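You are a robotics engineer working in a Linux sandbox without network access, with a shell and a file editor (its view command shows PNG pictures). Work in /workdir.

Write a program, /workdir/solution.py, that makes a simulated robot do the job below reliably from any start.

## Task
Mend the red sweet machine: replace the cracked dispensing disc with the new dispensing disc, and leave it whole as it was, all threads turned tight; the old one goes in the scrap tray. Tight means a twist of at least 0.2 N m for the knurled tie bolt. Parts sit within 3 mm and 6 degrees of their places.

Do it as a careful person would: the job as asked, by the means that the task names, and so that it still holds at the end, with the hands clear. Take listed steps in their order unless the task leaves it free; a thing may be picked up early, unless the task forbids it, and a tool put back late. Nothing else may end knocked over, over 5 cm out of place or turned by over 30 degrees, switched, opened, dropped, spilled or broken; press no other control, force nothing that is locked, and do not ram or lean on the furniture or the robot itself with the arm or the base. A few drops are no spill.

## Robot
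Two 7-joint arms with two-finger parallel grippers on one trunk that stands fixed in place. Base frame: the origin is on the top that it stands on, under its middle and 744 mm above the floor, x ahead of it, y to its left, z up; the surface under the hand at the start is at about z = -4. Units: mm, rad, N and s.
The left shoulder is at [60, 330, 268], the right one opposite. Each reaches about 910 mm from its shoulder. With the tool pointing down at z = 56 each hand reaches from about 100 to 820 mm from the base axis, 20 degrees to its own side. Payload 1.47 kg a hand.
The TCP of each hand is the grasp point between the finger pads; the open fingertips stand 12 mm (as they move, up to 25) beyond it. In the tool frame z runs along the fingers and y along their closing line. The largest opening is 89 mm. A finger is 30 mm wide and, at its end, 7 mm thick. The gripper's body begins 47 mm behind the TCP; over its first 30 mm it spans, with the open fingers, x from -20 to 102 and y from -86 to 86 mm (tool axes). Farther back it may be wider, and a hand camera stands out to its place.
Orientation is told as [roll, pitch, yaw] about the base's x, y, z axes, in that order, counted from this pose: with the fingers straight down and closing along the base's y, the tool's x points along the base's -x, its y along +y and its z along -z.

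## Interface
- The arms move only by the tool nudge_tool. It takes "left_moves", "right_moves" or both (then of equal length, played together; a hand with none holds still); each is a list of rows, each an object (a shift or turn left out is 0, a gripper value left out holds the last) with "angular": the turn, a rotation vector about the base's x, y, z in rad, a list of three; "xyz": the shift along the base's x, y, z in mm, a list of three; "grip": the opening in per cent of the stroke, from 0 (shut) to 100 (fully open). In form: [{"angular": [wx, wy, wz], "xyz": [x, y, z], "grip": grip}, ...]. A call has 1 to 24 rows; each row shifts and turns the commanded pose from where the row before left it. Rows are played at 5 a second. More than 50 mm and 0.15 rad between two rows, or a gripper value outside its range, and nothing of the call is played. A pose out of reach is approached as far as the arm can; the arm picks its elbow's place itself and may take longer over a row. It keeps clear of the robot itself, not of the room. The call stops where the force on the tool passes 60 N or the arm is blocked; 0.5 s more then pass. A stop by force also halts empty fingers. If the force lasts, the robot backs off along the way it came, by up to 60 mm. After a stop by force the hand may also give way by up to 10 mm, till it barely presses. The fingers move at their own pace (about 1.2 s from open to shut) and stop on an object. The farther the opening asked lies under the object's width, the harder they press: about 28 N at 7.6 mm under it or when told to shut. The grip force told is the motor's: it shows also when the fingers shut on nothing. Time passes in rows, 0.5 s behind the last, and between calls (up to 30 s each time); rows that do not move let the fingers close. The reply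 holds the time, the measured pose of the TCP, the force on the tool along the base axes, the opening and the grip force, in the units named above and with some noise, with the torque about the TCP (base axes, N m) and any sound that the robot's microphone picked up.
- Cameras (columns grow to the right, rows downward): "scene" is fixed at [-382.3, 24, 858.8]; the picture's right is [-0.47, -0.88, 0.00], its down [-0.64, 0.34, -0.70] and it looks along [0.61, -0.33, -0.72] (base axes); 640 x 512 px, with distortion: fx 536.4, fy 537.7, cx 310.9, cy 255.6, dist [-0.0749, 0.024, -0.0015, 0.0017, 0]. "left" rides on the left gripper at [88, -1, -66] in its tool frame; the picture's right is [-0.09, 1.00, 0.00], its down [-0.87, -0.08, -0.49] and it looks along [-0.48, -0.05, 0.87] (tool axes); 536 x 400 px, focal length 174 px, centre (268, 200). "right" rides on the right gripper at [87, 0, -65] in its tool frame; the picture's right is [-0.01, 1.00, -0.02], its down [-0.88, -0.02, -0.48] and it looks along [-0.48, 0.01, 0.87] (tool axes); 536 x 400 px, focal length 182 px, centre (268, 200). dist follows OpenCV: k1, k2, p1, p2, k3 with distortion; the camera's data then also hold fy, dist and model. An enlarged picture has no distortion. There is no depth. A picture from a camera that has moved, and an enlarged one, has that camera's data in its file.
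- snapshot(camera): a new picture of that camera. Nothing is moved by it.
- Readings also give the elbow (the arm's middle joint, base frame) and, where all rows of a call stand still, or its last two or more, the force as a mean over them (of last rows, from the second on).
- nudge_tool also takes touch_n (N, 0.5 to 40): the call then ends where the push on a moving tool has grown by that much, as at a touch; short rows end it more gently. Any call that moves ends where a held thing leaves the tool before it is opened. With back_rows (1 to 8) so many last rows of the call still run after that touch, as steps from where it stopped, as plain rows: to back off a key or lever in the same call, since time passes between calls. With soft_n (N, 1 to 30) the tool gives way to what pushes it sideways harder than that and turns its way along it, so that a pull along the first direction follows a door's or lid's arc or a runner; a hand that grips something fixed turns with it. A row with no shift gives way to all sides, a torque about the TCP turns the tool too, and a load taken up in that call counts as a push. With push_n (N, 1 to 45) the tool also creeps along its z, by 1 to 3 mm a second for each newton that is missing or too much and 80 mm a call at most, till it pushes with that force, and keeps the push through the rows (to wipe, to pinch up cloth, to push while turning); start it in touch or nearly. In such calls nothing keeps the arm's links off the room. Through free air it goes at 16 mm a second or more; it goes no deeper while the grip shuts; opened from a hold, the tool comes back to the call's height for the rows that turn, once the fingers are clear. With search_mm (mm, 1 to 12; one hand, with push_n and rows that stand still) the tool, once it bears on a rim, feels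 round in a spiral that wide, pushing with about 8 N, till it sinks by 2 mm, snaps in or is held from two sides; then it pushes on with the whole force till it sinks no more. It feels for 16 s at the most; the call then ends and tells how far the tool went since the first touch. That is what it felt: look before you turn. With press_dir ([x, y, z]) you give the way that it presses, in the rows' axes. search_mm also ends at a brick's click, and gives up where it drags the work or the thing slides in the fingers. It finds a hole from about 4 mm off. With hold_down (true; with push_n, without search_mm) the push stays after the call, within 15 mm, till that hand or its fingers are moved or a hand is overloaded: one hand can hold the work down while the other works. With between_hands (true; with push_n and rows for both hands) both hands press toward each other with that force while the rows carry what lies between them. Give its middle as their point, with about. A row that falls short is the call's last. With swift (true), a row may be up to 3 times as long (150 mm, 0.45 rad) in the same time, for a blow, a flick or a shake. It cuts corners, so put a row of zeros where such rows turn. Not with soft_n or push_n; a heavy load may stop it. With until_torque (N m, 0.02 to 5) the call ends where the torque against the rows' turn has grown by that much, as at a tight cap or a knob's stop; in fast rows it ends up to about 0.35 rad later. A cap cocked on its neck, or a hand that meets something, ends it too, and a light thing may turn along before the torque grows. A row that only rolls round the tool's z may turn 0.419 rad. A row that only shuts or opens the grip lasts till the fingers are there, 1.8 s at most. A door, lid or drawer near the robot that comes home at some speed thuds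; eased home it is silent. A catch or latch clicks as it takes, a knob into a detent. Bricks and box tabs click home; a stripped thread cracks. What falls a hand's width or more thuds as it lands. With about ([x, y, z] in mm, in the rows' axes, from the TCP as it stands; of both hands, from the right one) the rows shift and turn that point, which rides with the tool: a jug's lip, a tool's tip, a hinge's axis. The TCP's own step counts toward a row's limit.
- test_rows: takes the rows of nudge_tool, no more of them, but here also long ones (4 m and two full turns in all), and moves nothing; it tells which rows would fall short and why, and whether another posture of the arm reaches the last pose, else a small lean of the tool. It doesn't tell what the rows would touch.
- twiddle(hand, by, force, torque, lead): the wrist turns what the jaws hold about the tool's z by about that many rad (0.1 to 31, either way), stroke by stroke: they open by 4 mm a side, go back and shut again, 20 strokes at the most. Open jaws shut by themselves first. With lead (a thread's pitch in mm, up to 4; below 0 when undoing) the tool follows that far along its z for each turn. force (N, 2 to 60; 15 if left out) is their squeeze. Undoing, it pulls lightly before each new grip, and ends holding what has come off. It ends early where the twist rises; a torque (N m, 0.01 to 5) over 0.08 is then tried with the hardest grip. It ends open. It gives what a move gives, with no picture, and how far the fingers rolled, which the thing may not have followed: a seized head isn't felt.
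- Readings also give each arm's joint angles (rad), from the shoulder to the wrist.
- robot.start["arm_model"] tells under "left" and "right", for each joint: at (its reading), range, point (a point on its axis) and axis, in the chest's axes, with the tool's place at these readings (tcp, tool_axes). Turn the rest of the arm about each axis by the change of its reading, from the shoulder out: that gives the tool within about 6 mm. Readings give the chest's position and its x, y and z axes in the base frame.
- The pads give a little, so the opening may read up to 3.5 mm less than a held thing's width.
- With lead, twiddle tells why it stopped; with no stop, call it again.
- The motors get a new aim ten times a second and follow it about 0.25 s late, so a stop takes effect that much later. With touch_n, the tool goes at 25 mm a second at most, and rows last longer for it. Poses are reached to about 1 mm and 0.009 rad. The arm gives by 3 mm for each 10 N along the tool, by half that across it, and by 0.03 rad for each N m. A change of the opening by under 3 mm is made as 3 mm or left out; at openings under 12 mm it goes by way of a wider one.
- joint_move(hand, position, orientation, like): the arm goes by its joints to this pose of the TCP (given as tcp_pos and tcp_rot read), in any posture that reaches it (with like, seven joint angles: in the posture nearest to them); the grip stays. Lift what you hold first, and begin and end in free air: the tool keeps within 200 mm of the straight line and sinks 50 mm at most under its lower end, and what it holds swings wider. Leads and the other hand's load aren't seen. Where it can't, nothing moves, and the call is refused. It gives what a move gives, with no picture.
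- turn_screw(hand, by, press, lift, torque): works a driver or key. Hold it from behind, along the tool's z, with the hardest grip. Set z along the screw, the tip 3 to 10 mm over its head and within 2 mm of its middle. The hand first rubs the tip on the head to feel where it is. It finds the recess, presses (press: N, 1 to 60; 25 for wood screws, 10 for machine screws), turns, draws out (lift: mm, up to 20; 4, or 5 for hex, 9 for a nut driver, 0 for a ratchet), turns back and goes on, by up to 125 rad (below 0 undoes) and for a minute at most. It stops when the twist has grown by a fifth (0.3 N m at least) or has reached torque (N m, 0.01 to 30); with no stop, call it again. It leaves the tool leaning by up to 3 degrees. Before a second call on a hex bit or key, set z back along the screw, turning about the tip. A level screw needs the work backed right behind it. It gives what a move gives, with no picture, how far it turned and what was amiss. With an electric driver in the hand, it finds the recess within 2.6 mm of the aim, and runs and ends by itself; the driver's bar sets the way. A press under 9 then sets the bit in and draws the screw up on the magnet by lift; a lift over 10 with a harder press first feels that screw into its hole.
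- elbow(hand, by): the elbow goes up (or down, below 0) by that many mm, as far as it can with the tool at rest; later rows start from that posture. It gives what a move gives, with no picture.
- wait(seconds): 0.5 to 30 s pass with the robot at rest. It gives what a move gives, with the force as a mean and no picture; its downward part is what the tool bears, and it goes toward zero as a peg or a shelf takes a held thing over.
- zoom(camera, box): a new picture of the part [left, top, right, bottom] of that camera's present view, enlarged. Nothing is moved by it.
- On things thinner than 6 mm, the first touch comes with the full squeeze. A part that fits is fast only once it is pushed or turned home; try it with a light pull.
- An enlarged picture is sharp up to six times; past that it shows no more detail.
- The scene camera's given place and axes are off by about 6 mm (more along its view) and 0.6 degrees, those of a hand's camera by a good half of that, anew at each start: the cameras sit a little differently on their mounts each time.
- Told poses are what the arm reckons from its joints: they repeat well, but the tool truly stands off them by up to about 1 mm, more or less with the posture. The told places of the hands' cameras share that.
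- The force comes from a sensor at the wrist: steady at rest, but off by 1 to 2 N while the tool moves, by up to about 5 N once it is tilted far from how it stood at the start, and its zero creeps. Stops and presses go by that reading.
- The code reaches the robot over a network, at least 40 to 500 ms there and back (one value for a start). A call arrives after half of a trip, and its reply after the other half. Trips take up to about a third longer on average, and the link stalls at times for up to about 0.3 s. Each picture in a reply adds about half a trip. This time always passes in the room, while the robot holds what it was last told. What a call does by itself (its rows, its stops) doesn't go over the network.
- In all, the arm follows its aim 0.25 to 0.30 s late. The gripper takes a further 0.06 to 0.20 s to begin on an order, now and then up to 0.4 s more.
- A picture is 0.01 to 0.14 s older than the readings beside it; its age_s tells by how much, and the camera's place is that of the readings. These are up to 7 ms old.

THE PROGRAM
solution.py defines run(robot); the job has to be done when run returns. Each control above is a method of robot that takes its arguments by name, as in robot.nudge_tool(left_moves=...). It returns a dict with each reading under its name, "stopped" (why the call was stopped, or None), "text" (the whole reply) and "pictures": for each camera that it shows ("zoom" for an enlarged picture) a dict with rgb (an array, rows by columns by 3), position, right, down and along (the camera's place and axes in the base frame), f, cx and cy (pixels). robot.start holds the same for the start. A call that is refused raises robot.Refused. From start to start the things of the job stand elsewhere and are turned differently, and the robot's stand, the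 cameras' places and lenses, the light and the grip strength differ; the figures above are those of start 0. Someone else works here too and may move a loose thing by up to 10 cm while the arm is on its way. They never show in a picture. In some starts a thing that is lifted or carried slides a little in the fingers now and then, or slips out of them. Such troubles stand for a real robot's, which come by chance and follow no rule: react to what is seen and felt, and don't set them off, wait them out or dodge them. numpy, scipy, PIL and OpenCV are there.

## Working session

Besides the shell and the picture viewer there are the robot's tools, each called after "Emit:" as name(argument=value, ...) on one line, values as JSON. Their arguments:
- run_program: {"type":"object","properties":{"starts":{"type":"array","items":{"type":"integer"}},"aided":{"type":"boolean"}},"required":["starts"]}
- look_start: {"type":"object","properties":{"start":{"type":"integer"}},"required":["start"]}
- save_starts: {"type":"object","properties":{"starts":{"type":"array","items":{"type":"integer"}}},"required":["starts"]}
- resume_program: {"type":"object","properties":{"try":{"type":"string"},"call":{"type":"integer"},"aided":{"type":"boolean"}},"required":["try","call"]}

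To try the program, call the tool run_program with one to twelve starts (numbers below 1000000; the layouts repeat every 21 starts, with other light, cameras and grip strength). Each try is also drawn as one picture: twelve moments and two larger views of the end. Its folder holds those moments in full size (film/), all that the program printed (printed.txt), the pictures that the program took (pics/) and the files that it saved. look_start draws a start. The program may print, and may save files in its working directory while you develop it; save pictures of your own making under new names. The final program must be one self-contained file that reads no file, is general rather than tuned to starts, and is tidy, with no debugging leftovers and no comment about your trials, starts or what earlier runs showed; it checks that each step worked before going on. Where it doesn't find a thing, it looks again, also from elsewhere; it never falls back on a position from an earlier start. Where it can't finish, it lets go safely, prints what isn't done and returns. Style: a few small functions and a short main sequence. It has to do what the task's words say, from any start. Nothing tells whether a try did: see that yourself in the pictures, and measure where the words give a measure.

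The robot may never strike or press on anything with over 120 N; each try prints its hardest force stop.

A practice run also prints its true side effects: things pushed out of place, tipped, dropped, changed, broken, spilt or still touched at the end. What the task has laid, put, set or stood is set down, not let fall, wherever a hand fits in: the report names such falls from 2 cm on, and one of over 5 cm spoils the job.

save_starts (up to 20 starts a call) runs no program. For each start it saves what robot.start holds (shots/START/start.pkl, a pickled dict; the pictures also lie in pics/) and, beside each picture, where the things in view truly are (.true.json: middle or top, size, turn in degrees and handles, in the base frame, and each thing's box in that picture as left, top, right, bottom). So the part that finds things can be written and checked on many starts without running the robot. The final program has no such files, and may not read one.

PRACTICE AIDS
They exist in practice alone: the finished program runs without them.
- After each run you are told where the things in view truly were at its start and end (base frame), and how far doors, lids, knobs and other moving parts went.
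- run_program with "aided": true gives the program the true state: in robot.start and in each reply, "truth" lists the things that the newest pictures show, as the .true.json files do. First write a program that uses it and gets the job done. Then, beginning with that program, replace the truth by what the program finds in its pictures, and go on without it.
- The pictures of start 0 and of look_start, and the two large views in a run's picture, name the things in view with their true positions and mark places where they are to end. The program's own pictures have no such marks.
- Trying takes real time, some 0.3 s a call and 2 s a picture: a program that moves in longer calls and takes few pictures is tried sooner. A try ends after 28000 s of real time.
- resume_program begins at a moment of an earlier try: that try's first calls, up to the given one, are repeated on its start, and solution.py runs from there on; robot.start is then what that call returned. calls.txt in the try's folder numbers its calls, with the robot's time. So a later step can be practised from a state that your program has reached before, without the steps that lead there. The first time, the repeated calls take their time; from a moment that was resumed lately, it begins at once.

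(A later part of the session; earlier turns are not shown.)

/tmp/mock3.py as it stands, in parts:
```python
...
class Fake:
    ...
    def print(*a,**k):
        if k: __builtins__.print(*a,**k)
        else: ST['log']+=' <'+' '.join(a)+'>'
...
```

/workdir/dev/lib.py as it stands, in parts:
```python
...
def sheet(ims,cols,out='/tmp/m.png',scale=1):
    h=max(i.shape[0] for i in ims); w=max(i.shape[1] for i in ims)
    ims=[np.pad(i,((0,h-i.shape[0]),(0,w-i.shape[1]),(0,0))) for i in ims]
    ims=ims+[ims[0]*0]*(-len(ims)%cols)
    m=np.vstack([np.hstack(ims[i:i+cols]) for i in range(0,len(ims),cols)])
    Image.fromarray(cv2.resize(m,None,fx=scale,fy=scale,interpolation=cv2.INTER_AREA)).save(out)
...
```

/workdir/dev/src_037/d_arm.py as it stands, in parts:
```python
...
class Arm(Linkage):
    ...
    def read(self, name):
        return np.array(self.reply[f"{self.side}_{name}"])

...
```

Emit:
run_program(starts=[168,169,170,171,172,173,174,175,177,178,179,180])

```text
start 168: the program ran to its end; ended at 753 s after 393 calls; force stops 0; side effects: none; picture: runs/043_start168/film.png
truly, at the start (base frame, mm): sweet machine body middle [177.0, -164.0, 50.0], turned -53.0 degrees; new dispensing disc middle [90.0, -470.0, 9.0], turned 84.0 degrees; brush plate middle [184.0, -159.0, 99.0], turned -53.0 degrees; globe collar middle [184.0, -159.0, 91.0], turned -53.0 degrees; sweet machine globe middle [184.0, -159.0, 137.0], turned -53.0 degrees; sweet machine lid middle [184.0, -159.0, 189.0], turned -53.0 degrees; knurled tie bolt middle [184.0, -159.0, 156.0], turned -53.0 degrees; gum scrap top [273.0, -561.0, 0.0], turned -74.0 degrees; leaflet middle [461.0, -29.0, 139.0], turned -70.0 degrees; scrap tray middle [273.0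, -561.0, 11.0], turned -74.0 degrees
truly, at the end (base frame, mm): sweet machine body middle [173.0, -163.0, 50.0], turned -55.0 degrees; new dispensing disc middle [180.0, -159.0, 88.0], turned -175.0 degrees; brush plate middle [180.0, -158.0, 100.0], turned -56.0 degrees; globe collar middle [180.0, -158.0, 91.0], turned -65.0 degrees; sweet machine globe middle [180.0, -158.0, 137.0], turned -53.0 degrees; sweet machine lid middle [179.0, -158.0, 188.0], turned -61.0 degrees; knurled tie bolt middle [180.0, -159.0, 156.0], turned -157.0 degrees; cracked dispensing disc middle [274.0, -561.0, 14.0], turned 146.0 degrees; gum scrap top [274.0, -562.0, 0.0], turned -74.0 degrees; leaflet middle [461.0, -29.0, 139.0], turned -70.0 degrees
Mishap: the collar slipped out of the fingers.
Mishap: the lid slipped out of the fingers.

start 169: the program ran to its end; ended at 728 s after 346 calls; force stops 0; side effects: none; picture: runs/043_start169/film.png
truly, at the start (base frame, mm): sweet machine body middle [440.0, -162.0, 54.0], turned 131.0 degrees; new dispensing disc middle [291.0, -65.0, 9.0], turned -139.0 degrees; brush plate middle [434.0, -168.0, 108.0], turned 131.0 degrees; globe collar middle [434.0, -168.0, 99.0], turned 131.0 degrees; sweet machine globe middle [434.0, -168.0, 150.0], turned 131.0 degrees; sweet machine lid middle [434.0, -168.0, 206.0], turned 131.0 degrees; knurled tie bolt middle [434.0, -168.0, 170.0], turned 131.0 degrees; cracked dispensing disc middle [434.0, -168.0, 96.0], turned 131.0 degrees; gum scrap top [139.0, 87.0, -2.0], turned 140.0 degrees
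truly, at the end (base frame, mm): sweet machine body middle [436.0, -162.0, 54.0], turned 126.0 degrees; new dispensing disc middle [429.0, -168.0, 96.0], turned -114.0 degrees; brush plate middle [429.0, -168.0, 109.0], turned 127.0 degrees; globe collar middle [429.0, -168.0, 99.0], turned 127.0 degrees; sweet machine globe middle [429.0, -168.0, 150.0], turned 125.0 degrees; sweet machine lid middle [429.0, -168.0, 206.0], turned 127.0 degrees; knurled tie bolt middle [429.0, -167.0, 170.0], turned -76.0 degrees; cracked dispensing disc middle [140.0, 90.0, 13.0], turned -179.0 degrees; gum scrap top [139.0, 87.0, -2.0], turned 140.0 degrees; label feeder middle [-379.0, 552.0, 29.0], turned 132.0 degrees
Mishap: the fingers did not close on the new disc.

start 170: the program ran to its end; ended at 637 s after 322 calls; force stops 0; side effects: none; picture: runs/043_start170/film.png
truly, at the start (base frame, mm): sweet machine body middle [420.0, -193.0, 55.0], turned 167.0 degrees; new dispensing disc middle [349.0, 72.0, 11.0], turned -166.0 degrees; brush plate middle [418.0, -202.0, 109.0], turned 167.0 degrees; globe collar middle [418.0, -202.0, 100.0], turned 167.0 degrees; sweet machine globe middle [418.0, -202.0, 151.0], turned 167.0 degrees; sweet machine lid middle [418.0, -202.0, 206.0], turned 167.0 degrees; knurled tie bolt middle [418.0, -202.0, 171.0], turned 167.0 degrees; cracked dispensing disc middle [418.0, -202.0, 97.0], turned 167.0 degrees; gum scrap top [95.0, 154.0, 1.0], turned 113.0 degrees; leaflet middle [313.0, -521.0, 124.0], turned 129.0 degrees
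truly, at the end (base frame, mm): sweet machine body middle [417.0, -194.0, 55.0], turned 164.0 degrees; new dispensing disc middle [415.0, -202.0, 97.0], turned 163.0 degrees; brush plate middle [416.0, -202.0, 110.0], turned 164.0 degrees; globe collar middle [415.0, -203.0, 100.0], turned 163.0 degrees; sweet machine globe middle [414.0, -203.0, 151.0], turned 161.0 degrees; sweet machine lid middle [414.0, -202.0, 206.0], turned 164.0 degrees; knurled tie bolt middle [415.0, -202.0, 171.0], turned 104.0 degrees; cracked dispensing disc middle [94.0, 154.0, 16.0], turned -106.0 degrees; gum scrap top [95.0, 154.0, 1.0], turned 113.0 degrees; leaflet middle [313.0, -521.0, 124.0], turned 129.0 degrees

start 171: the program ran to its end; ended at 789 s after 362 calls; force stops 0; side effects: none; picture: runs/043_start171/film.png
truly, at the start (base frame, mm): sweet machine body middle [179.0, 169.0, 53.0], turned -137.0 degrees; new dispensing disc middle [27.0, 115.0, 10.0], turned 85.0 degrees; brush plate middle [185.0, 163.0, 105.0], turned -137.0 degrees; globe collar middle [185.0, 163.0, 96.0], turned -137.0 degrees; sweet machine globe middle [185.0, 163.0, 146.0], turned -137.0 degrees; sweet machine lid middle [185.0, 163.0, 200.0], turned -137.0 degrees; knurled tie bolt middle [185.0, 163.0, 165.0], turned -137.0 degrees; cracked dispensing disc middle [185.0, 163.0, 94.0], turned -137.0 degrees; gum scrap top [256.0, -139.0, 0.0], turned -76.0 degrees; leaflet middle [515.0, 524.0, 133.0], turned -89.0 degrees; scrap tray middle [256.0, -139.0, 12.0], turned -76.0 degrees
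truly, at the end (base frame, mm): sweet machine body middle [180.0, 171.0, 53.0], turned -138.0 degrees; new dispensing disc middle [186.0, 165.0, 94.0], turned -18.0 degrees; brush plate middle [186.0, 165.0, 106.0], turned -138.0 degrees; globe collar middle [187.0, 164.0, 96.0], turned -139.0 degrees; sweet machine globe middle [186.0, 164.0, 146.0], turned -140.0 degrees; sweet machine lid middle [185.0, 165.0, 200.0], turned -140.0 degrees; knurled tie bolt middle [185.0, 165.0, 165.0], turned -79.0 degrees; cracked dispensing disc middle [258.0, -142.0, 14.0], turned -156.0 degrees; gum scrap top [256.0, -139.0, 0.0], turned -76.0 degrees

start 172: the program ran to its end; ended at 657 s after 339 calls; force stops 0; side effects: none; picture: runs/043_start172/film.png
truly, at the start (base frame, mm): sweet machine body middle [142.0, 101.0, 50.0], turned -77.0 degrees; new dispensing disc middle [152.0, -156.0, 9.0], turned -51.0 degrees; brush plate middle [150.0, 103.0, 100.0], turned -77.0 degrees; globe collar middle [150.0, 103.0, 91.0], turned -77.0 degrees; sweet machine globe middle [150.0, 103.0, 139.0], turned -77.0 degrees; sweet machine lid middle [150.0, 103.0, 190.0], turned -77.0 degrees; knurled tie bolt middle [150.0, 103.0, 157.0], turned -77.0 degrees; cracked dispensing disc middle [150.0, 103.0, 89.0], turned -77.0 degrees; gum scrap top [302.0, -361.0, -1.0], turned -72.0 degrees; leaflet middle [463.0, 207.0, 139.0], turned -67.0 degrees
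truly, at the end (base frame, mm): sweet machine body middle [142.0, 101.0, 50.0], turned -78.0 degrees; new dispensing disc middle [149.0, 102.0, 89.0], turned 162.0 degrees; brush plate middle [149.0, 103.0, 100.0], turned -78.0 degrees; globe collar middle [150.0, 103.0, 91.0], turned -80.0 degrees; sweet machine globe middle [150.0, 103.0, 139.0], turned -77.0 degrees; sweet machine lid middle [150.0, 103.0, 190.0], turned -78.0 degrees; knurled tie bolt middle [149.0, 103.0, 157.0], turned -158.0 degrees; cracked dispensing disc middle [303.0, -361.0, 12.0], turned -112.0 degrees; gum scrap top [302.0, -361.0, -1.0], turned -72.0 degrees; leaflet middle [463.0, 207.0, 139.0], turned -67.0 degrees
Mishap: the fingers did not close on the globe.

start 173: the program ran to its end; ended at 901 s after 460 calls; force stops 0; side effects: none; picture: runs/043_start173/film.png
truly, at the start (base frame, mm): sweet machine body middle [155.0, 160.0, 49.0], turned -71.0 degrees; new dispensing disc middle [-36.0, 143.0, 9.0], turned -111.0 degrees; brush plate middle [162.0, 162.0, 98.0], turned -71.0 degrees; globe collar middle [162.0, 162.0, 90.0], turned -71.0 degrees; sweet machine globe middle [162.0, 162.0, 136.0], turned -71.0 degrees; sweet machine lid middle [162.0, 162.0, 187.0], turned -71.0 degrees; knurled tie bolt middle [162.0, 162.0, 154.0], turned -71.0 degrees; cracked dispensing disc middle [162.0, 162.0, 87.0], turned -71.0 degrees; gum scrap top [176.0, -129.0, -1.0], turned -72.0 degrees; leaflet middle [468.0, 421.0, 130.0], turned -93.0 degrees; scrap tray middle [176.0, -129.0, 10.0], turned -72.0 degrees
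truly, at the end (base frame, mm): sweet machine body middle [156.0, 161.0, 49.0], turned -71.0 degrees; new dispensing disc middle [164.0, 163.0, 87.0], turned 47.0 degrees; brush plate middle [164.0, 163.0, 99.0], turned -71.0 degrees; globe collar middle [165.0, 164.0, 90.0], turned -69.0 degrees; sweet machine globe middle [164.0, 163.0, 136.0], turned -68.0 degrees; sweet machine lid middle [164.0, 164.0, 187.0], turned -78.0 degrees; knurled tie bolt middle [163.0, 163.0, 154.0], turned -164.0 degrees; scrap tray middle [176.0, -129.0, 10.0], turned -72.0 degrees
Mishap: the tie bolt slipped out of the fingers.
Mishap: the collar slipped out of the fingers.
Mishap: the new disc does not go into its seat.
Mishap: the lid slipped out of the fingers.

start 174: the program ran to its end; ended at 679 s after 351 calls; force stops 0; side effects: none; picture: runs/043_start174/film.png
truly, at the start (base frame, mm): sweet machine body middle [588.0, 271.0, 45.0], turned 152.0 degrees; new dispensing disc middle [378.0, 247.0, 4.0], turned -49.0 degrees; brush plate middle [584.0, 264.0, 96.0], turned 152.0 degrees; globe collar middle [584.0, 264.0, 87.0], turned 152.0 degrees; sweet machine globe middle [584.0, 264.0, 135.0], turned 152.0 degrees; sweet machine lid middle [584.0, 264.0, 187.0], turned 152.0 degrees; knurled tie bolt middle [584.0, 264.0, 153.0], turned 152.0 degrees; cracked dispensing disc middle [584.0, 264.0, 84.0], turned 152.0 degrees; gum scrap top [186.0, 91.0, -6.0], turned -167.0 degrees; scrap tray middle [186.0, 91.0, 4.0], turned -167.0 degrees
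truly, at the end (base frame, mm): sweet machine body middle [587.0, 271.0, 45.0], turned 151.0 degrees; new dispensing disc middle [583.0, 264.0, 84.0], turned -89.0 degrees; brush plate middle [583.0, 264.0, 96.0], turned 152.0 degrees; globe collar middle [582.0, 264.0, 87.0], turned 152.0 degrees; sweet machine globe middle [582.0, 265.0, 135.0], turned 151.0 degrees; sweet machine lid middle [583.0, 265.0, 187.0], turned 148.0 degrees; knurled tie bolt middle [583.0, 264.0, 153.0], turned 121.0 degrees; cracked dispensing disc middle [188.0, 90.0, 8.0], turned -7.0 degrees; gum scrap top [186.0, 90.0, -6.0], turned -167.0 degrees; leaflet middle [702.0, -85.0, 130.0], turned 173.0 degrees

start 175: the program ran to its end; ended at 651 s after 333 calls; force stops 0; side effects: none; picture: runs/043_start175/film.png
truly, at the start (base frame, mm): sweet machine body middle [210.0, 186.0, 56.0], turned -114.0 degrees; new dispensing disc middle [108.0, -6.0, 14.0], turned -109.0 degrees; brush plate middle [217.0, 182.0, 109.0], turned -114.0 degrees; globe collar middle [217.0, 182.0, 100.0], turned -114.0 degrees; sweet machine globe middle [217.0, 182.0, 150.0], turned -114.0 degrees; sweet machine lid middle [217.0, 182.0, 204.0], turned -114.0 degrees; knurled tie bolt middle [217.0, 182.0, 169.0], turned -114.0 degrees; gum scrap top [217.0, -116.0, 3.0], turned -112.0 degrees; leaflet middle [498.0, 432.0, 142.0], turned -106.0 degrees
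truly, at the end (base frame, mm): sweet machine body middle [211.0, 189.0, 56.0], turned -126.0 degrees; new dispensing disc middle [218.0, 184.0, 97.0], turned 115.0 degrees; brush plate middle [218.0, 184.0, 109.0], turned -125.0 degrees; globe collar middle [219.0, 183.0, 100.0], turned -125.0 degrees; sweet machine globe middle [218.0, 183.0, 150.0], turned -124.0 degrees; sweet machine lid middle [218.0, 184.0, 204.0], turned -125.0 degrees; knurled tie bolt middle [218.0, 184.0, 169.0], turned 58.0 degrees; cracked dispensing disc middle [218.0, -115.0, 18.0], turned -72.0 degrees; gum scrap top [217.0, -116.0, 3.0], turned -112.0 degrees

start 177: the program ran to its end; ended at 632 s after 332 calls; force stops 0; side effects: none; picture: runs/043_start177/film.png
truly, at the start (base frame, mm): sweet machine body middle [472.0, 49.0, 52.0], turned 31.0 degrees; new dispensing disc middle [527.0, 387.0, 9.0], turned 62.0 degrees; brush plate middle [468.0, 57.0, 106.0], turned 31.0 degrees; globe collar middle [468.0, 57.0, 96.0], turned 31.0 degrees; sweet machine globe middle [468.0, 57.0, 147.0], turned 31.0 degrees; sweet machine lid middle [468.0, 57.0, 202.0], turned 31.0 degrees; knurled tie bolt middle [468.0, 57.0, 166.0], turned 31.0 degrees; cracked dispensing disc middle [468.0, 57.0, 94.0], turned 31.0 degrees; gum scrap top [391.0, 531.0, -2.0], turned 101.0 degrees; leaflet middle [218.0, 23.0, 136.0], turned 78.0 degrees
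truly, at the end (base frame, mm): sweet machine body middle [472.0, 49.0, 52.0], turned 31.0 degrees; new dispensing disc middle [468.0, 56.0, 94.0], turned 151.0 degrees; brush plate middle [468.0, 57.0, 106.0], turned 31.0 degrees; globe collar middle [468.0, 55.0, 96.0], turned 31.0 degrees; sweet machine globe middle [468.0, 55.0, 147.0], turned 31.0 degrees; sweet machine lid middle [468.0, 56.0, 202.0], turned 31.0 degrees; knurled tie bolt middle [468.0, 56.0, 166.0], turned -42.0 degrees; cracked dispensing disc middle [389.0, 533.0, 12.0], turned 121.0 degrees; gum scrap top [391.0, 531.0, -2.0], turned 101.0 degrees; leaflet middle [218.0, 23.0, 136.0], turned 78.0 degrees

start 178: the program ran to its end; ended at 688 s after 315 calls; force stops 0; side effects: none; picture: runs/043_start178/film.png
truly, at the start (base frame, mm): sweet machine body middle [311.0, -73.0, 48.0], turned 44.0 degrees; new dispensing disc middle [308.0, 145.0, 5.0], turned -172.0 degrees; brush plate middle [305.0, -67.0, 100.0], turned 44.0 degrees; globe collar middle [305.0, -67.0, 91.0], turned 44.0 degrees; sweet machine globe middle [305.0, -67.0, 140.0], turned 44.0 degrees; sweet machine lid middle [305.0, -67.0, 194.0], turned 44.0 degrees; knurled tie bolt middle [305.0, -67.0, 159.0], turned 44.0 degrees; cracked dispensing disc middle [305.0, -67.0, 88.0], turned 44.0 degrees; gum scrap top [116.0, 107.0, -5.0], turned 120.0 degrees
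truly, at the end (base frame, mm): sweet machine body middle [308.0, -75.0, 48.0], turned 42.0 degrees; new dispensing disc middle [302.0, -70.0, 88.0], turned -77.0 degrees; brush plate middle [302.0, -68.0, 100.0], turned 42.0 degrees; globe collar middle [302.0, -69.0, 91.0], turned 43.0 degrees; sweet machine globe middle [302.0, -69.0, 140.0], turned 44.0 degrees; sweet machine lid middle [303.0, -70.0, 194.0], turned 41.0 degrees; knurled tie bolt middle [302.0, -69.0, 159.0], turned -132.0 degrees; cracked dispensing disc middle [115.0, 109.0, 9.0], turned 59.0 degrees; gum scrap top [116.0, 107.0, -5.0], turned 120.0 degrees; scrap tray middle [116.0, 107.0, 5.0], turned 120.0 degrees; bolt stand middle [219.0, 213.0, 20.0], turned 129.0 degrees

start 179: the program ran to its end; ended at 803 s after 346 calls; force stops 0; side effects: none; picture: runs/043_start179/film.png
truly, at the start (base frame, mm): sweet machine body middle [201.0, 67.0, 55.0], turned -29.0 degrees; new dispensing disc middle [-13.0, 197.0, 12.0], turned 134.0 degrees; brush plate middle [205.0, 74.0, 109.0], turned -29.0 degrees; globe collar middle [205.0, 74.0, 99.0], turned -29.0 degrees; sweet machine globe middle [205.0, 74.0, 150.0], turned -29.0 degrees; sweet machine lid middle [205.0, 74.0, 205.0], turned -29.0 degrees; knurled tie bolt middle [205.0, 74.0, 169.0], turned -29.0 degrees; gum scrap top [224.0, -208.0, 1.0], turned -103.0 degrees; leaflet middle [469.0, 357.0, 136.0], turned -77.0 degrees
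truly, at the end (base frame, mm): sweet machine body middle [199.0, 66.0, 55.0], turned -29.0 degrees; new dispensing disc middle [203.0, 73.0, 97.0], turned -149.0 degrees; brush plate middle [203.0, 72.0, 109.0], turned -28.0 degrees; globe collar middle [203.0, 72.0, 99.0], turned -30.0 degrees; sweet machine globe middle [203.0, 72.0, 150.0], turned -31.0 degrees; sweet machine lid middle [203.0, 73.0, 205.0], turned -32.0 degrees; knurled tie bolt middle [204.0, 73.0, 169.0], turned 168.0 degrees; cracked dispensing disc middle [225.0, -210.0, 16.0], turned -43.0 degrees; gum scrap top [224.0, -208.0, 1.0], turned -103.0 degrees
Mishap: the fingers did not close on the new disc.

start 180: the program ran to its end; ended at 669 s after 353 calls; force stops 0; side effects: none; picture: runs/043_start180/film.png
truly, at the start (base frame, mm): sweet machine body middle [474.0, -196.0, 55.0], turned -13.0 degrees; new dispensing disc middle [643.0, -360.0, 11.0], turned -13.0 degrees; brush plate middle [476.0, -187.0, 109.0], turned -13.0 degrees; globe collar middle [476.0, -187.0, 100.0], turned -13.0 degrees; sweet machine globe middle [476.0, -187.0, 151.0], turned -13.0 degrees; sweet machine lid middle [476.0, -187.0, 207.0], turned -13.0 degrees; knurled tie bolt middle [476.0, -187.0, 171.0], turned -13.0 degrees; cracked dispensing disc middle [476.0, -187.0, 97.0], turned -13.0 degrees; gum scrap top [882.0, -245.0, 0.0], turned -12.0 degrees; leaflet middle [429.0, 101.0, 136.0], turned -6.0 degrees
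truly, at the end (base frame, mm): sweet machine body middle [474.0, -196.0, 55.0], turned -13.0 degrees; new dispensing disc middle [476.0, -187.0, 97.0], turned 107.0 degrees; brush plate middle [476.0, -186.0, 110.0], turned -10.0 degrees; globe collar middle [476.0, -187.0, 100.0], turned -11.0 degrees; sweet machine globe middle [476.0, -187.0, 151.0], turned -11.0 degrees; sweet machine lid middle [476.0, -187.0, 207.0], turned -15.0 degrees; knurled tie bolt middle [476.0, -187.0, 171.0], turned -172.0 degrees; cracked dispensing disc middle [866.0, -248.0, 15.0], turned -172.0 degrees; gum scrap top [882.0, -245.0, 0.0], turned -12.0 degrees; leaflet middle [429.0, 101.0, 136.0], turned -6.0 degrees
Mishap: the tie bolt slipped out of the fingers.
Mishap: the fingers did not close on the new disc.
```

View /workdir/runs/043_start173/film.png

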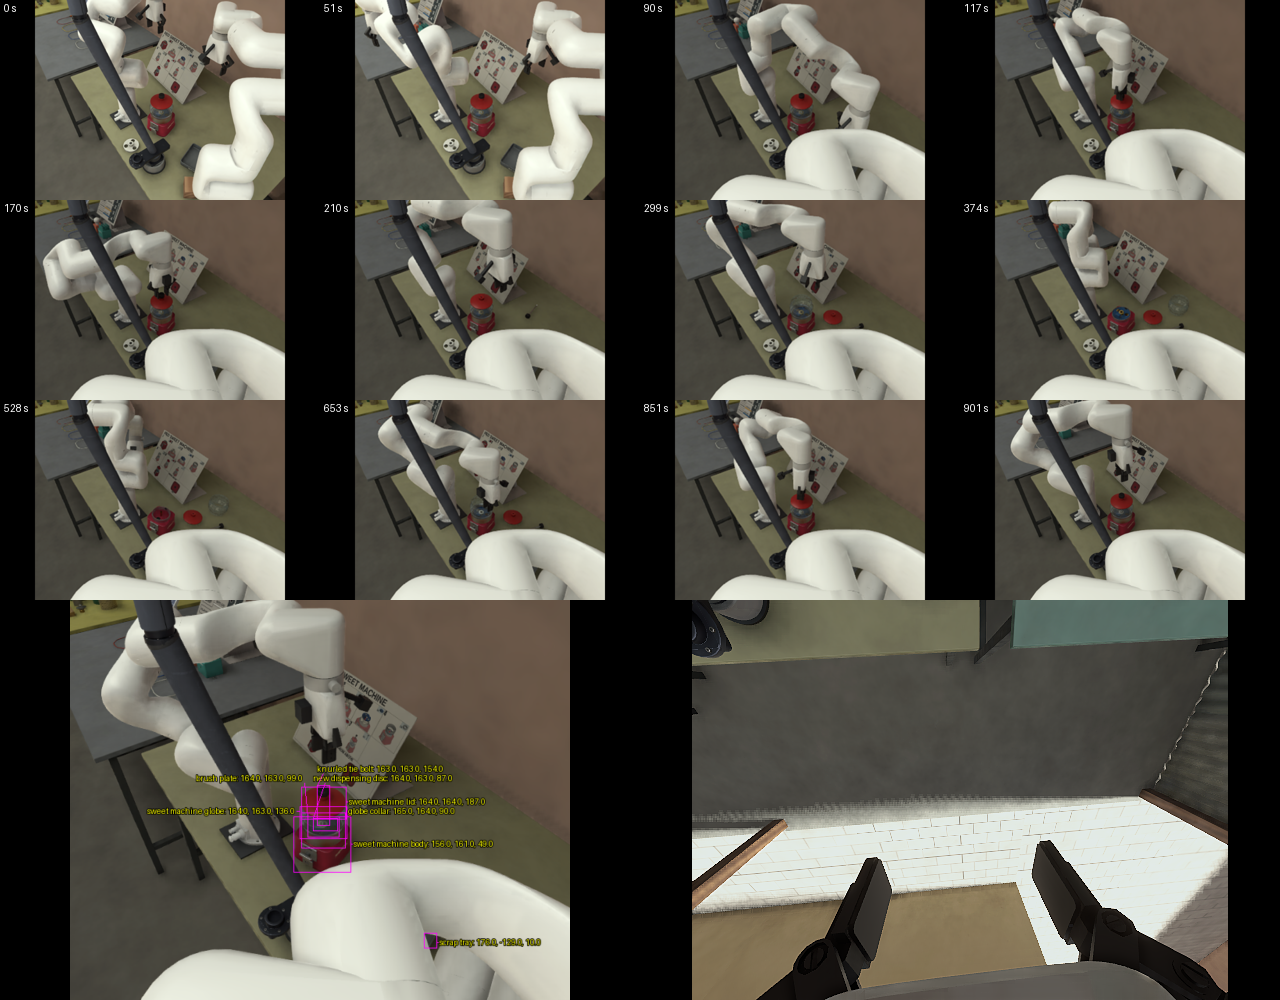

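```bash
cd /workdir && cp solution.py dev/solution_043.py && ls runs/043_start173 runs/043_start173/film && for d in runs/043_*; do echo $d; tail -5 $d/calls.txt | cut -c1-260; done | head -40
```

```text
runs/043_start173:
calls.txt
film
film.png
pics
printed.txt
solution.py

runs/043_start173/film:
00_0s.png
01_51s.png
02_90s.png
03_117s.png
04_170s.png
05_210s.png
06_299s.png
07_374s.png
08_528s.png
09_653s.png
10_851s.png
11_901s.png
runs/043_start168
389 741.5 s nudge_tool
390 742.9 s nudge_tool
391 750.0 s nudge_tool
392 751.2 s nudge_tool
393 752.6 s nudge_tool
runs/043_start169
342 718.2 s nudge_tool
343 719.8 s nudge_tool
344 724.8 s nudge_tool
345 726.2 s nudge_tool
346 727.8 s nudge_tool
runs/043_start170
317 628.1 s nudge_tool
318 629.6 s nudge_tool
319 634.2 s nudge_tool
320 635.5 s nudge_tool
321 637.0 s nudge_tool
runs/043_start171
356 777.9 s nudge_tool
357 779.6 s nudge_tool
358 785.9 s nudge_tool
359 787.4 s nudge_tool
360 789.1 s nudge_tool
runs/043_start172
335 643.4 s nudge_tool
336 644.8 s nudge_tool
337 654.2 s nudge_tool
338 655.8 s nudge_tool
339 657.2 s nudge_tool
runs/043_start173
455 877.5 s nudge_tool
456 885.9 s nudge_tool
457 898.8 s twiddle
458 899.7 s nudge_tool
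459 901.2 s nudge_tool
runs/043_start174
347 664.5 s nudge_tool
348 666.0 s nudge_tool
349 675.5 s nudge_tool
```

```bash
cd /workdir && cat dev/lib.py | head -60; ls runs/043_start173/pics | grep png | tr '\n' ' ' | cut -c1-1500; grep -c twiddle runs/043_*/calls.txt runs/037_*/calls.txt; cat dev/tighttest.py
```

```text
import sys,glob,time; sys.path.insert(0,'/workdir/dev')
import util
from PIL import Image
for f in sorted(glob.glob('/workdir/src/*.py')): exec(compile(open(f).read(),f,'exec'))
np.set_printoptions(suppress=True,precision=2,linewidth=220)
def sviews(s):
    V,T,L=util.survey(s); T={**util.truth(s),**T}
    return [View(c) for c in V if c['cam']!='scene'],T,L
def gpose(g): return frame(g[:3],g[3]*UP)@np.diag([g[4]]*3+[1])
def overlay(v,Es,k=1):
    im=cv2.resize((255*(v.rgb/255.)**.75).astype(np.uint8),None,fx=k,fy=k,interpolation=cv2.INTER_CUBIC)
    for E,col in zip(Es,[(0,255,0),(0,255,255),(255,0,255),(255,255,0),(0,0,255),(255,255,255)]*3):
        p,_,s=v.trace(E)
        for u,w in p[s]: cv2.circle(im,(int((u+.5)*k),int((w+.5)*k)),1,col,-1)
    return im
def sheet(ims,cols,out='/tmp/m.png',scale=1):
    h=max(i.shape[0] for i in ims); w=max(i.shape[1] for i in ims)
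    ims=[np.pad(i,((0,h-i.shape[0]),(0,w-i.shape[1]),(0,0))) for i in ims]
    ims=ims+[ims[0]*0]*(-len(ims)%cols)
    m=np.vstack([np.hstack(ims[i:i+cols]) for i in range(0,len(ims),cols)])
    Image.fromarray(cv2.resize(m,None,fx=scale,fy=scale,interpolation=cv2.INTER_AREA)).save(out)
import fit0
def zv(n):
    r,k=n.split('/'); return View(fit0.corr(util.load(f'/workdir/runs/{r}_start10/pics/{k}_zoom.png'),np.load('/workdir/dev/cal10.npy')))
import json,os,pickle
def rpics(run,kind='zoom'):
    d=glob.glob(f'/workdir/runs/{run}')[0]; return sorted(glob.glob(f'{d}/pics/*_{kind}.png'),key=lambda p:int(os.path.basename(p).split('_')[0]))
def rv(p): return View(util.load(p))
def bycall(run):
    """call number -> picture path"""
    d=glob.glob(f'/workdir/runs/{run}')[0]; L=[l.split() for l in open(d+'/calls.txt')]
    return dict(zip([int(l[0]) for l in L if l[3]=='zoom'],rpics(run)))
import re
def events(run):
    """measure/held events of a logged run: dicts with call, name, view (calibrated), true centre, yaw"""
    d=glob.glob(f'/workdir/runs/{run}')[0]; P=bycall(run); S=pickle.load(open(d+'/states.pkl','rb')); out=[]; side=None
    last=S[max(S)]; st=util.load(d+'/pics/000_left.png')
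    for l in open(d+'/log.txt'):
        w=l.split()
        if len(w)>4 and w[2]=='.' and w[3] not in('dev','TEXT'): side={'l':'left','r':'right'}[w[4]]; width=float(re.search(r' w (\S+)',l).group(1))
        m=re.match(r' *(\d+) +\S+ (measure|held) (.*?) (True|False|None|[\d.]+) ',l)
        if not m or int(m.group(1)) not in P: continue
        A=[np.array(a.replace(',',' ').split(),float) for a in re.findall(r'\[([^\]]*)\]',l)]
        v=rv(P[int(m.group(1))]); v.raw=v.pose.copy(); fx=last['fix'][side]
        if fx is not None: v.pose=v.pose@fx
        e=dict(call=int(m.group(1)),kind=m.group(2),name=m.group(3),view=v,A=A,line=l,size=last['things']['machine']['size'],side=side,width=width,run=run)
        t=re.search(r'true yaw (\S+) tilt (\S+)',l)
        if t: e['tyaw']=np.radians(float(t.group(1))); e['tilt']=float(t.group(2))
        if e['kind']=='measure':
            e['pos']=A[0]; e['yaw']=np.radians(float(re.search(r' yaw (\S+)',l).group(1)))
            if t: e['true']=A[0]-A[2]
        out.append(e)
    return out
PARTS={p.name:p for p in machine_parts()}
class FakeR:
    class Refused(Exception): pass
    def __init__(s,start): s.start=start
def putq(a,q,w=None):
    T=a.frames(np.array(q)[None])[0,8]; a.reply=dict(a.reply); k=a.side
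    a.reply.update({k+'_joint angles':np.array(q),k+'_tcp_pos':T[:3,3],k+'_tcp_rot':Rotation.from_matrix((T@DOWN)[:3,:3]).as_euler('xyz')})
000_left.png 000_right.png 000_scene.png 001_left.png 003_left.png 006_left.png 008_left.png 009_right.png 012_right.png 014_right.png 017_right.png 025_zoom.png 028_zoom.png 030_zoom.png 033_zoom.png 035_zoom.png 038_zoom.png 042_zoom.png 047_zoom.png 049_zoom.png 106_zoom.png 118_zoom.png 121_zoom.png 123_zoom.png 126_zoom.png 128_zoom.png 130_zoom.png 133_zoom.png 135_zoom.png 150_zoom.png 152_zoom.png 164_zoom.png 167_zoom.png 179_zoom.png 181_zoom.png 183_zoom.png 192_zoom.png 194_zoom.png 196_zoom.png 199_zoom.png 201_zoom.png 213_zoom.png 215_zoom.png 227_zoom.png 229_zoom.png 231_zoom.png 233_zoom.png 245_zoom.png 247_zoom.png 251_zoom.png 259_zoom.png 320_zoom.png 328_zoom.png 335_zoom.png 337_zoom.png 344_zoom.png 351_zoom.png 353_zoom.png 360_zoom.png 373_zoom.png 375_zoom.png 382_zoom.png 389_zoom.png 391_zoom.png 399_zoom.png 401_zoom.png 403_zoom.png 406_zoom.png 409_zoom.png 411_zoom.png 413_zoom.png 415_zoom.png 417_zoom.png 425_zoom.png 432_zoom.png 434_zoom.png 442_zoom.png 451_zoom.png 453_zoom.png 
runs/043_start168/calls.txt:0
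runs/043_start169/calls.txt:0
runs/043_start170/calls.txt:0
runs/043_start171/calls.txt:0
runs/043_start172/calls.txt:0
runs/043_start173/calls.txt:1
runs/043_start174/calls.txt:0
runs/043_start175/calls.txt:0
runs/043_start177/calls.txt:0
runs/043_start178/calls.txt:0
runs/043_start179/calls.txt:0
runs/043_start180/calls.txt:0
runs/037_start157/calls.txt:0
runs/037_start158/calls.txt:0
runs/037_start159/calls.txt:0
runs/037_start160/calls.txt:0
runs/037_start161/calls.txt:0
runs/037_start162/calls.txt:0
runs/037_start163/calls.txt:0
runs/037_start164/calls.txt:0
runs/037_start165/calls.txt:0
runs/037_start167/calls.txt:0
runs/037_start176/calls.txt:0
runs/037_start187/calls.txt:0
import numpy as np
def run(robot):
    s = min(('left', 'right'), key=lambda s: robot.start[s + '_grip_width'])
    out = []
    def go(rows, **k):
        r = robot.nudge_tool(**{s + '_moves': rows}, **k)
        T = {t['name']: t for t in robot.snapshot(camera=s).get('truth', [])}
        out.append(f"{r[s + '_wrist_torque'][2]}@{np.degrees(r[s + '_tcp_rot'][2]):.1f}/" + '/'.join(str(round(T.get(n, {}).get('yaw', 999))) for n in ('knurled tie bolt', 'sweet machine body')))
    go([{'xyz': [0, 0, 0]}] * 2)
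    for _ in range(12): go([{'angular': [0, 0, -.02]}])
    print(*out)
    raise RuntimeError('measurement only')
```

```bash
cd /workdir && python3 - <<'EOF'
exec(open('dev/lib.py').read())
ims=[]
for k in ('231','233','245','247','251','259','320','335'):
    im=np.array(Image.open(f'runs/043_start173/pics/{k}_zoom.png').convert('RGB')); im=cv2.resize(im,(400,300)); cv2.putText(im,k,(5,20),0,.7,(255,255,0),2); ims.append(im)
sheet(ims,4)
EOF
tail -42 runs/043_start173/calls.txt | tr '\n' ';'
```

```text
418 797.4 s nudge_tool;419 801.4 s nudge_tool;420 802.8 s nudge_tool;421 805.7 s nudge_tool;422 806.6 s nudge_tool;423 807.9 s nudge_tool;424 812.6 s nudge_tool;425 814.7 s nudge_tool;426 817.7 s nudge_tool;427 818.6 s nudge_tool;428 820.1 s nudge_tool;429 824.1 s nudge_tool;430 825.4 s nudge_tool;431 828.3 s nudge_tool;432 829.3 s nudge_tool;433 830.8 s nudge_tool;434 834.8 s nudge_tool;435 836.1 s nudge_tool;436 839.1 s nudge_tool;437 840.0 s nudge_tool;438 841.7 s nudge_tool;439 847.2 s nudge_tool;440 849.7 s nudge_tool;441 851.0 s nudge_tool;442 853.9 s nudge_tool;443 854.8 s nudge_tool;444 856.4 s nudge_tool;445 861.9 s nudge_tool;446 864.4 s nudge_tool;447 865.7 s nudge_tool;448 868.6 s nudge_tool;449 869.6 s nudge_tool;450 871.1 s nudge_tool;451 872.6 s nudge_tool;452 874.2 s nudge_tool;453 875.1 s nudge_tool;454 876.0 s nudge_tool;455 877.5 s nudge_tool;456 885.9 s nudge_tool;457 898.8 s twiddle;458 899.7 s nudge_tool;459 901.2 s nudge_tool;
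```

View /tmp/m.png

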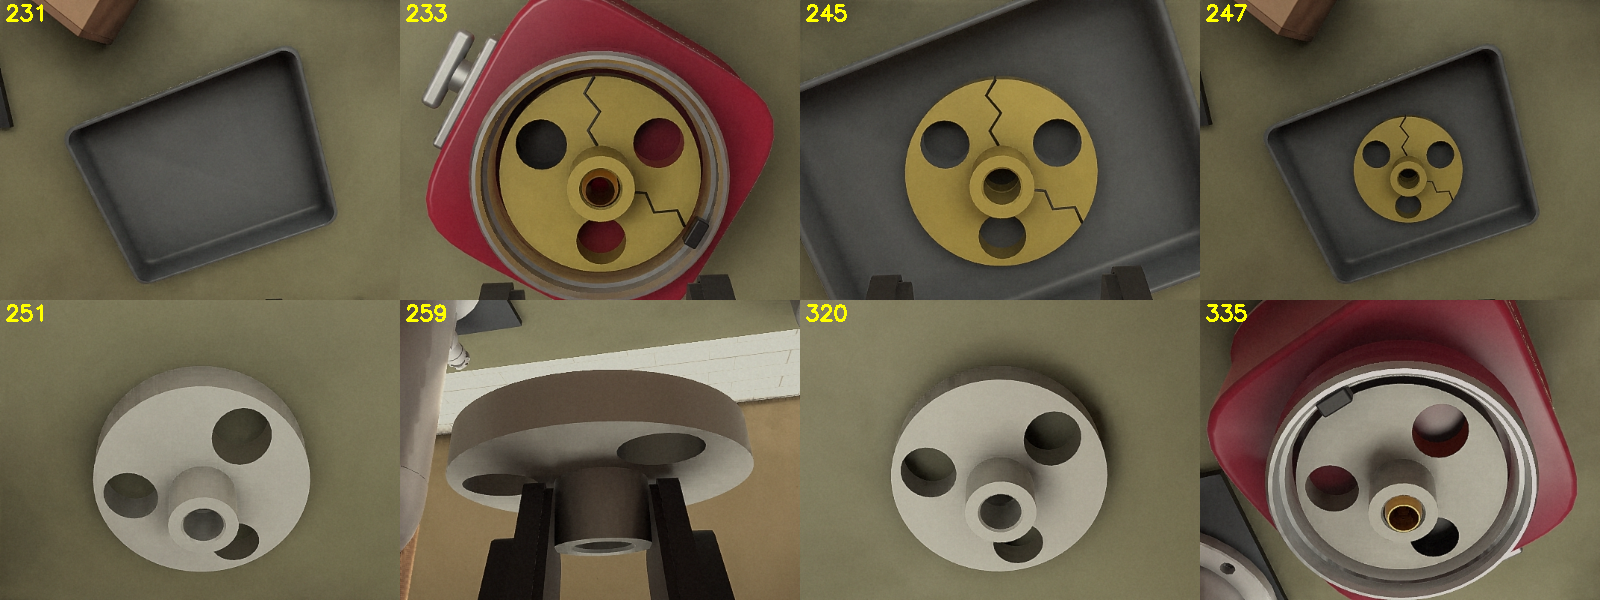

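```bash
cd /workdir && cat > solution.py <<'EOF'
def run(robot):
    r = robot.start
    s = min(('left', 'right'), key=lambda s: r[s + '_grip_width'])
    print(s, 'torque', r[s + '_wrist_torque'], 'stopped', r.get('stopped'))
    if r[s + '_finger_force'] < 5:
        print([l for l in r['text'].split('\n') if not l.startswith(('left_', 'right_', 'chest', 't:'))])
EOF
for d in runs/043_*; do echo $d $(tail -3 $d/calls.txt | head -1); done
```

```text
runs/043_start168 391 750.0 s nudge_tool
runs/043_start169 344 724.8 s nudge_tool
runs/043_start170 319 634.2 s nudge_tool
runs/043_start171 358 785.9 s nudge_tool
runs/043_start172 337 654.2 s nudge_tool
runs/043_start173 457 898.8 s twiddle
runs/043_start174 349 675.5 s nudge_tool
runs/043_start175 331 647.3 s nudge_tool
runs/043_start177 330 629.8 s nudge_tool
runs/043_start178 313 684.7 s nudge_tool
runs/043_start179 344 799.6 s nudge_tool
runs/043_start180 351 666.2 s nudge_tool
```

Emit:
resume_program(try="043_start173", call=457)

```text
start 173: the program ran to its end; ended at 890 s after 0 calls; force stops 0; side effects: the hand isn't clear of gum body; picture: runs/044_start173/film.png
truly, at the start (base frame, mm): sweet machine body middle [155.0, 160.0, 49.0], turned -71.0 degrees; new dispensing disc middle [-36.0, 143.0, 9.0], turned -111.0 degrees; brush plate middle [162.0, 162.0, 98.0], turned -71.0 degrees; globe collar middle [162.0, 162.0, 90.0], turned -71.0 degrees; sweet machine globe middle [162.0, 162.0, 136.0], turned -71.0 degrees; sweet machine lid middle [162.0, 162.0, 187.0], turned -71.0 degrees; knurled tie bolt middle [162.0, 162.0, 154.0], turned -71.0 degrees; cracked dispensing disc middle [162.0, 162.0, 87.0], turned -71.0 degrees; gum scrap top [176.0, -129.0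, -1.0], turned -72.0 degrees; leaflet middle [468.0, 421.0, 130.0], turned -93.0 degrees; scrap tray middle [176.0, -129.0, 10.0], turned -72.0 degrees
truly, at the end (base frame, mm): 
left torque [-0.02, -0.01, 0.0] stopped the jaws are shut, and hold nothing
```

```bash
cd /workdir && grep -l twidd runs/*/log.txt; grep -h -B2 -A1 twidd runs/*/log.txt | cut -c1-520 | tail -60; grep -l twiddle runs/*/calls.txt; cat dev/tight.py
```

```text
runs/022_start0/log.txt
runs/022_start1/log.txt
runs/022_start3/log.txt
runs/035_start146/log.txt
runs/036_start151/log.txt
 54  105.6 DRIFT 79 gap 29 [ 1.36 -1.04 -0.3   2.75 -0.26  1.42 -0.94] [ 1.03 -0.99 -0.07  2.76 -0.06  1.38 -0.05]
 55  105.6 PROBE orig [-0.06 -0.03 -0.02 -0.03  0.   -0.01 -0.01 -0.02 -0.01 -0.01 -0.01 -0.02 -0.03 -0.02] 11.0 -53.0
 56  132.1    . twidd r [ 2.17 -1.47 -0.68  2.68 -0.71  1.83 -3.06]  > [ 183.4 -160.1  235.5] F [-0.1  0.  -0.1] T [ 0.   -0.02 -0.01] w 41.2  
 56  132.1    . TEXT ['fingers rolled: -6.999', 'strokes: 3']
 56  132.1 PROBE tw {'by': -7, 'force': 25, 'lead': -1} None 41.2 -3.056 [ 0.1 -0.7  1.4]
 57  132.1 PROBE yaw 52.0 [91.0, 223.0] -53.0
 58  171.2    . twidd r [ 1.13 -1.   -0.13  2.76 -0.12  1.38 -1.03] {'torque': 0.3} > [ 182.8 -159.3  234. ] F [-0.3 -0.1 -0.1] T [ 0.   -0.04 -0.01] w 41.2 the twist at the wrist rose to the torque asked for 
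 58  171.2    . TEXT ['fingers rolled: 8.604', 'strokes: 5', 'stopped: the twist at the wrist rose to the torque asked for']
--
 91  202.8 DRIFT 80 gap 29 [ 1.45 -1.07 -0.36  2.75 -0.33  1.44 -1.91] [ 1.13 -1.   -0.13  2.76 -0.12  1.38 -1.02]
 92  202.8 PROBE loosen [-0.25 -0.17 -0.24 -0.33 -0.25 -0.22 -0.21 -0.26 -0.26 -0.28 -0.25 -0.17 -0.2  -0.17] -64.0 -49.0
 93  216.1    . twidd r [ 1.02 -0.98 -0.05  2.76 -0.05  1.37 -0.76] {'torque': 0.3} > [ 184.2 -157.6  234.1] F [-0.3  0.  -0.2] T [-0.01 -0.05  0.  ] w 41.2 the twist at the wrist rose to the torque asked for 
 93  216.1    . TEXT ['fingers rolled: 0.297', 'strokes: 2', 'stopped: the twist at the wrist rose to the torque asked for']
--
 52  107.5    . nudge r 3r [0. 0. 0.] -1.12  > [ 433.6 -168.   253.1] F [ 0.3 -0.1 -0.3] T [0.02 0.06 0.  ] w 42.9  
 53  107.5 PROBE orig [-0.05 -0.05 -0.01 -0.02 -0.02 -0.01 -0.03 -0.01 -0.01 -0.02 -0.03 -0.01 -0.02  0.  ] -165.0 131.0
 54  146.6    . twidd r [ 0.09 -0.23  0.29  2.2   0.07  1.17 -0.66]  > [ 434.1 -167.7  253.7] F [ 0.5  0.2 -0.1] T [-0.02  0.08 -0.01] w 45.2  
 54  146.6    . TEXT ['fingers rolled: -6.999', 'strokes: 4']
 54  146.6 PROBE tw {'by': -7, 'force': 25, 'lead': -1} None 45.2 -0.656 [0.1 0.7 0.7]
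 55  146.6 PROBE yaw -123.0 [99.0, 244.0] 131.0
 56  186.5    . twidd r [ 0.05 -0.22  0.34  2.19  0.07  1.18  0.71] {'torque': 0.3} > [ 434.3 -167.8  252.1] F [ 0.3 -0.2 -0.3] T [ 0.03  0.06 -0.01] w 45.2 the twist at the wrist rose to the torque asked for 
 56  186.5    . TEXT ['fingers rolled: 8.43', 'strokes: 5', 'stopped: the twist at the wrist rose to the torque asked for']
--
 89  219.6    . nudge r 3r [0. 0. 0.] -1.12  > [ 434.2 -168.4  252.2] F [-0.1 -0.1 -0.1] T [ 0.02 -0.01 -0.01] w 43.2  
 90  219.6 PROBE loosen [-0.45 -0.43 -0.26 -0.17 -0.24 -0.13 -0.1  -0.08 -0.06 -0.05 -0.02 -0.02 -0.02 -0.01] 157.0 131.0
 91  235.4    . twidd r [ 0.08 -0.22  0.3   2.19  0.07  1.18  0.57] {'torque': 0.3} > [ 433.9 -167.9  251.8] F [ 0.5 -0.2 -0.4] T [ 0.03  0.1  -0.01] w 45.2 the twist at the wrist rose to the torque asked for 
 91  235.4    . TEXT ['fingers rolled: 0.803', 'strokes: 2', 'stopped: the twist at the wrist rose to the torque asked for']
--
 53   98.3 DRIFT 71 gap 28 [ 0.49 -1.05  0.3   2.72  0.26  1.46  0.45] [ 0.82 -1.    0.07  2.73  0.06  1.41 -0.44]
 54   98.3 PROBE orig [-0.05  0.03 -0.01 -0.02  0.01 -0.02 -0.02  0.    0.02  0.02 -0.02 -0.01 -0.02  0.  ] -73.0 -137.0
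 55  124.2    . twidd l [-0.28 -1.43  0.65  2.65  0.68  1.83  2.59]  > [184.5 163.5 247.7] F [ 0.   0.5 -0.5] T [-0.07 -0.01  0.  ] w 43.9  
 55  124.2    . TEXT ['fingers rolled: -6.999', 'strokes: 3']
 55  124.2 PROBE tw {'by': -7, 'force': 25, 'lead': -1} None 43.9 2.588 [-0.8  0.3  1. ]
 56  124.2 PROBE yaw -32.0 [96.0, 236.0] -137.0
 57  162.0    . twidd l [ 0.37 -1.1   0.36  2.72  0.34  1.49  0.62] {'torque': 0.3} > [185.1 163.3 246.3] F [-0.4  0.4 -0.3] T [-0.05 -0.07 -0.01] w 43.9 the twist at the wrist rose to the torque asked for 
 57  162.0    . TEXT ['fingers rolled: 8.604', 'strokes: 5', 'stopped: the twist at the wrist rose to the torque asked for']
--
 90  192.2 DRIFT 86 gap 27 [ 0.06 -1.26  0.54  2.7   0.53  1.61  1.49] [ 0.39 -1.09  0.35  2.72  0.34  1.49  0.63]
 91  192.2 PROBE loosen [-0.32 -0.36 -0.4  -0.35 -0.22 -0.22 -0.21 -0.18 -0.12 -0.1  -0.03 -0.05 -0.03  0.01] -123.0 -137.0
 92  206.9    . twidd l [ 0.3  -1.12  0.41  2.71  0.39  1.51  0.87] {'torque': 0.3} > [185.2 163.5 246.1] F [-0.2  0.5 -0.1] T [-0.07 -0.05  0.  ] w 43.9 the twist at the wrist rose to the torque asked for 
 92  206.9    . TEXT ['fingers rolled: 0.646', 'strokes: 2', 'stopped: the twist at the wrist rose to the torque asked for']
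--
318  630.2    . nudge r 1r [0. 0. 0.] 0.00  > [ 412.9 -132.6  232.5] F [0.2 3.2 0.7] T [-0.11 -0.05 -0.02] w 28.0  
319  639.3    . nudge r 24r [0. 0. 0.] -0.70 {'push_n': 9, 'until_torque': 0.38000000000000006} > [ 414.3 -134.8  228.7] F [-1.9 -2.2  7.9] T [-0.15  0.04  0.14] w 28.4  
320  652.4    . twidd r [ 0.08 -0.23  0.4   2.27  0.1   1.09 -1.66] {'torque': 0.22000000000000003} > [ 413.9 -134.7  228.8] F [-0.2  0.1 -0.2] T [-0.01 -0.05  0.  ] w 42.0 the twist at the wrist rose to the torque asked for 
320  652.4    . TEXT ['fingers rolled: 0.017', 'strokes: 2', 'stopped: the twist at the wrist rose to the torque asked for']
--
377  674.5    . nudge r 1r [0. 0. 0.] 0.00  > [149.2 102.1 235.6] F [ 2.  -1.6  0.5] T [ 0.01 -0.07  0.01] w 28.0  
378  683.5    . nudge r 24r [0. 0. 0.] -0.70 {'push_n': 9, 'until_torque': 0.36000000000000004} > [150.3 103.4 233.8] F [ 2.2 -4.   8.7] T [-0.12 -0.12  0.21] w 28.0  
379  696.3    . twidd r [ 1.55 -0.1  -0.17  2.13 -0.03  1.1  -2.12] {'torque': 0.22000000000000003} > [150.2 103.3 233.7] F [-0.3  0.   0.1] T [ 0.01 -0.07 -0.02] w 41.5 the twist at the wrist rose to the torque asked for 
379  696.3    . TEXT ['fingers rolled: 0.017', 'strokes: 2', 'stopped: the twist at the wrist rose to the torque asked for']
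runs/004_start10/calls.txt
runs/005_start10/calls.txt
runs/006_start10/calls.txt
runs/007_start10/calls.txt
runs/008_start10/calls.txt
runs/009_start10/calls.txt
runs/010_start10/calls.txt
runs/011_start10/calls.txt
runs/012_start10/calls.txt
runs/022_start0/calls.txt
runs/022_start1/calls.txt
runs/022_start3/calls.txt
runs/035_start146/calls.txt
runs/036_start151/calls.txt
runs/043_start173/calls.txt
runs/044_start173/calls.txt
import sys; sys.argv=sys.argv[:1]+sys.argv[1:]
__name__='x'; exec(open('/workdir/dev/mock.py').read())
def setup(s,side):
    ST.update(s=s,jumps=0,path=0,log=''); room=Room(Fake(util.survey(s)[2][0])); survey(room)
    if room.arm.side==side: room.arm,room.idle=room.idle,room.arm
    room.change_arms(); return room
def bestgap(room,path,hand,touched,n=60):
    a=room.arm; q=rng.normal((0,0,0,2,0,1.3,0),(1.5,.7,1,.4,1,.7,1.5),(n,7)); q,ok=a.steer(q,path[0],25); q=(q[ok]+PI)%(2*PI)-PI
    if not len(q): return -999,None,None
    G=[];Q=[]
    for p in path: q,ok=a.steer(q,p,4); G.append(np.where(ok,room.clearance(q,hand,touched),-999)); Q.append(q)
    G=np.array(G); i=G.min(0).argmax(); k=G[:,i].argmin(); return round(G[k,i]),int(k),Q[k][i]
```

Emit:
resume_program(try="043_start172", call=337)

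```text
start 172: the program ran to its end; ended at 654 s after 0 calls; force stops 0; side effects: gum bolt is still touched; picture: runs/045_start172/film.png
truly, at the start (base frame, mm): sweet machine body middle [142.0, 101.0, 50.0], turned -77.0 degrees; new dispensing disc middle [152.0, -156.0, 9.0], turned -51.0 degrees; brush plate middle [150.0, 103.0, 100.0], turned -77.0 degrees; globe collar middle [150.0, 103.0, 91.0], turned -77.0 degrees; sweet machine globe middle [150.0, 103.0, 139.0], turned -77.0 degrees; sweet machine lid middle [150.0, 103.0, 190.0], turned -77.0 degrees; knurled tie bolt middle [150.0, 103.0, 157.0], turned -77.0 degrees; cracked dispensing disc middle [150.0, 103.0, 89.0], turned -77.0 degrees; gum scrap top [302.0, -361.0, -1.0], turned -72.0 degrees; leaflet middle [463.0, 207.0, 139.0], turned -67.0 degrees
truly, at the end (base frame, mm): sweet machine body middle [142.0, 101.0, 50.0], turned -78.0 degrees; new dispensing disc middle [149.0, 102.0, 89.0], turned 162.0 degrees; brush plate middle [149.0, 103.0, 100.0], turned -78.0 degrees; globe collar middle [150.0, 103.0, 91.0], turned -80.0 degrees; sweet machine globe middle [150.0, 103.0, 139.0], turned -77.0 degrees; sweet machine lid middle [150.0, 103.0, 190.0], turned -78.0 degrees; knurled tie bolt middle [149.0, 103.0, 157.0], turned -158.0 degrees; cracked dispensing disc middle [303.0, -361.0, 12.0], turned -112.0 degrees; gum scrap top [302.0, -361.0, -1.0], turned -72.0 degrees; leaflet middle [463.0, 207.0, 139.0], turned -67.0 degrees
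right torque [-0.1, 0.11, 0.34] stopped None
```

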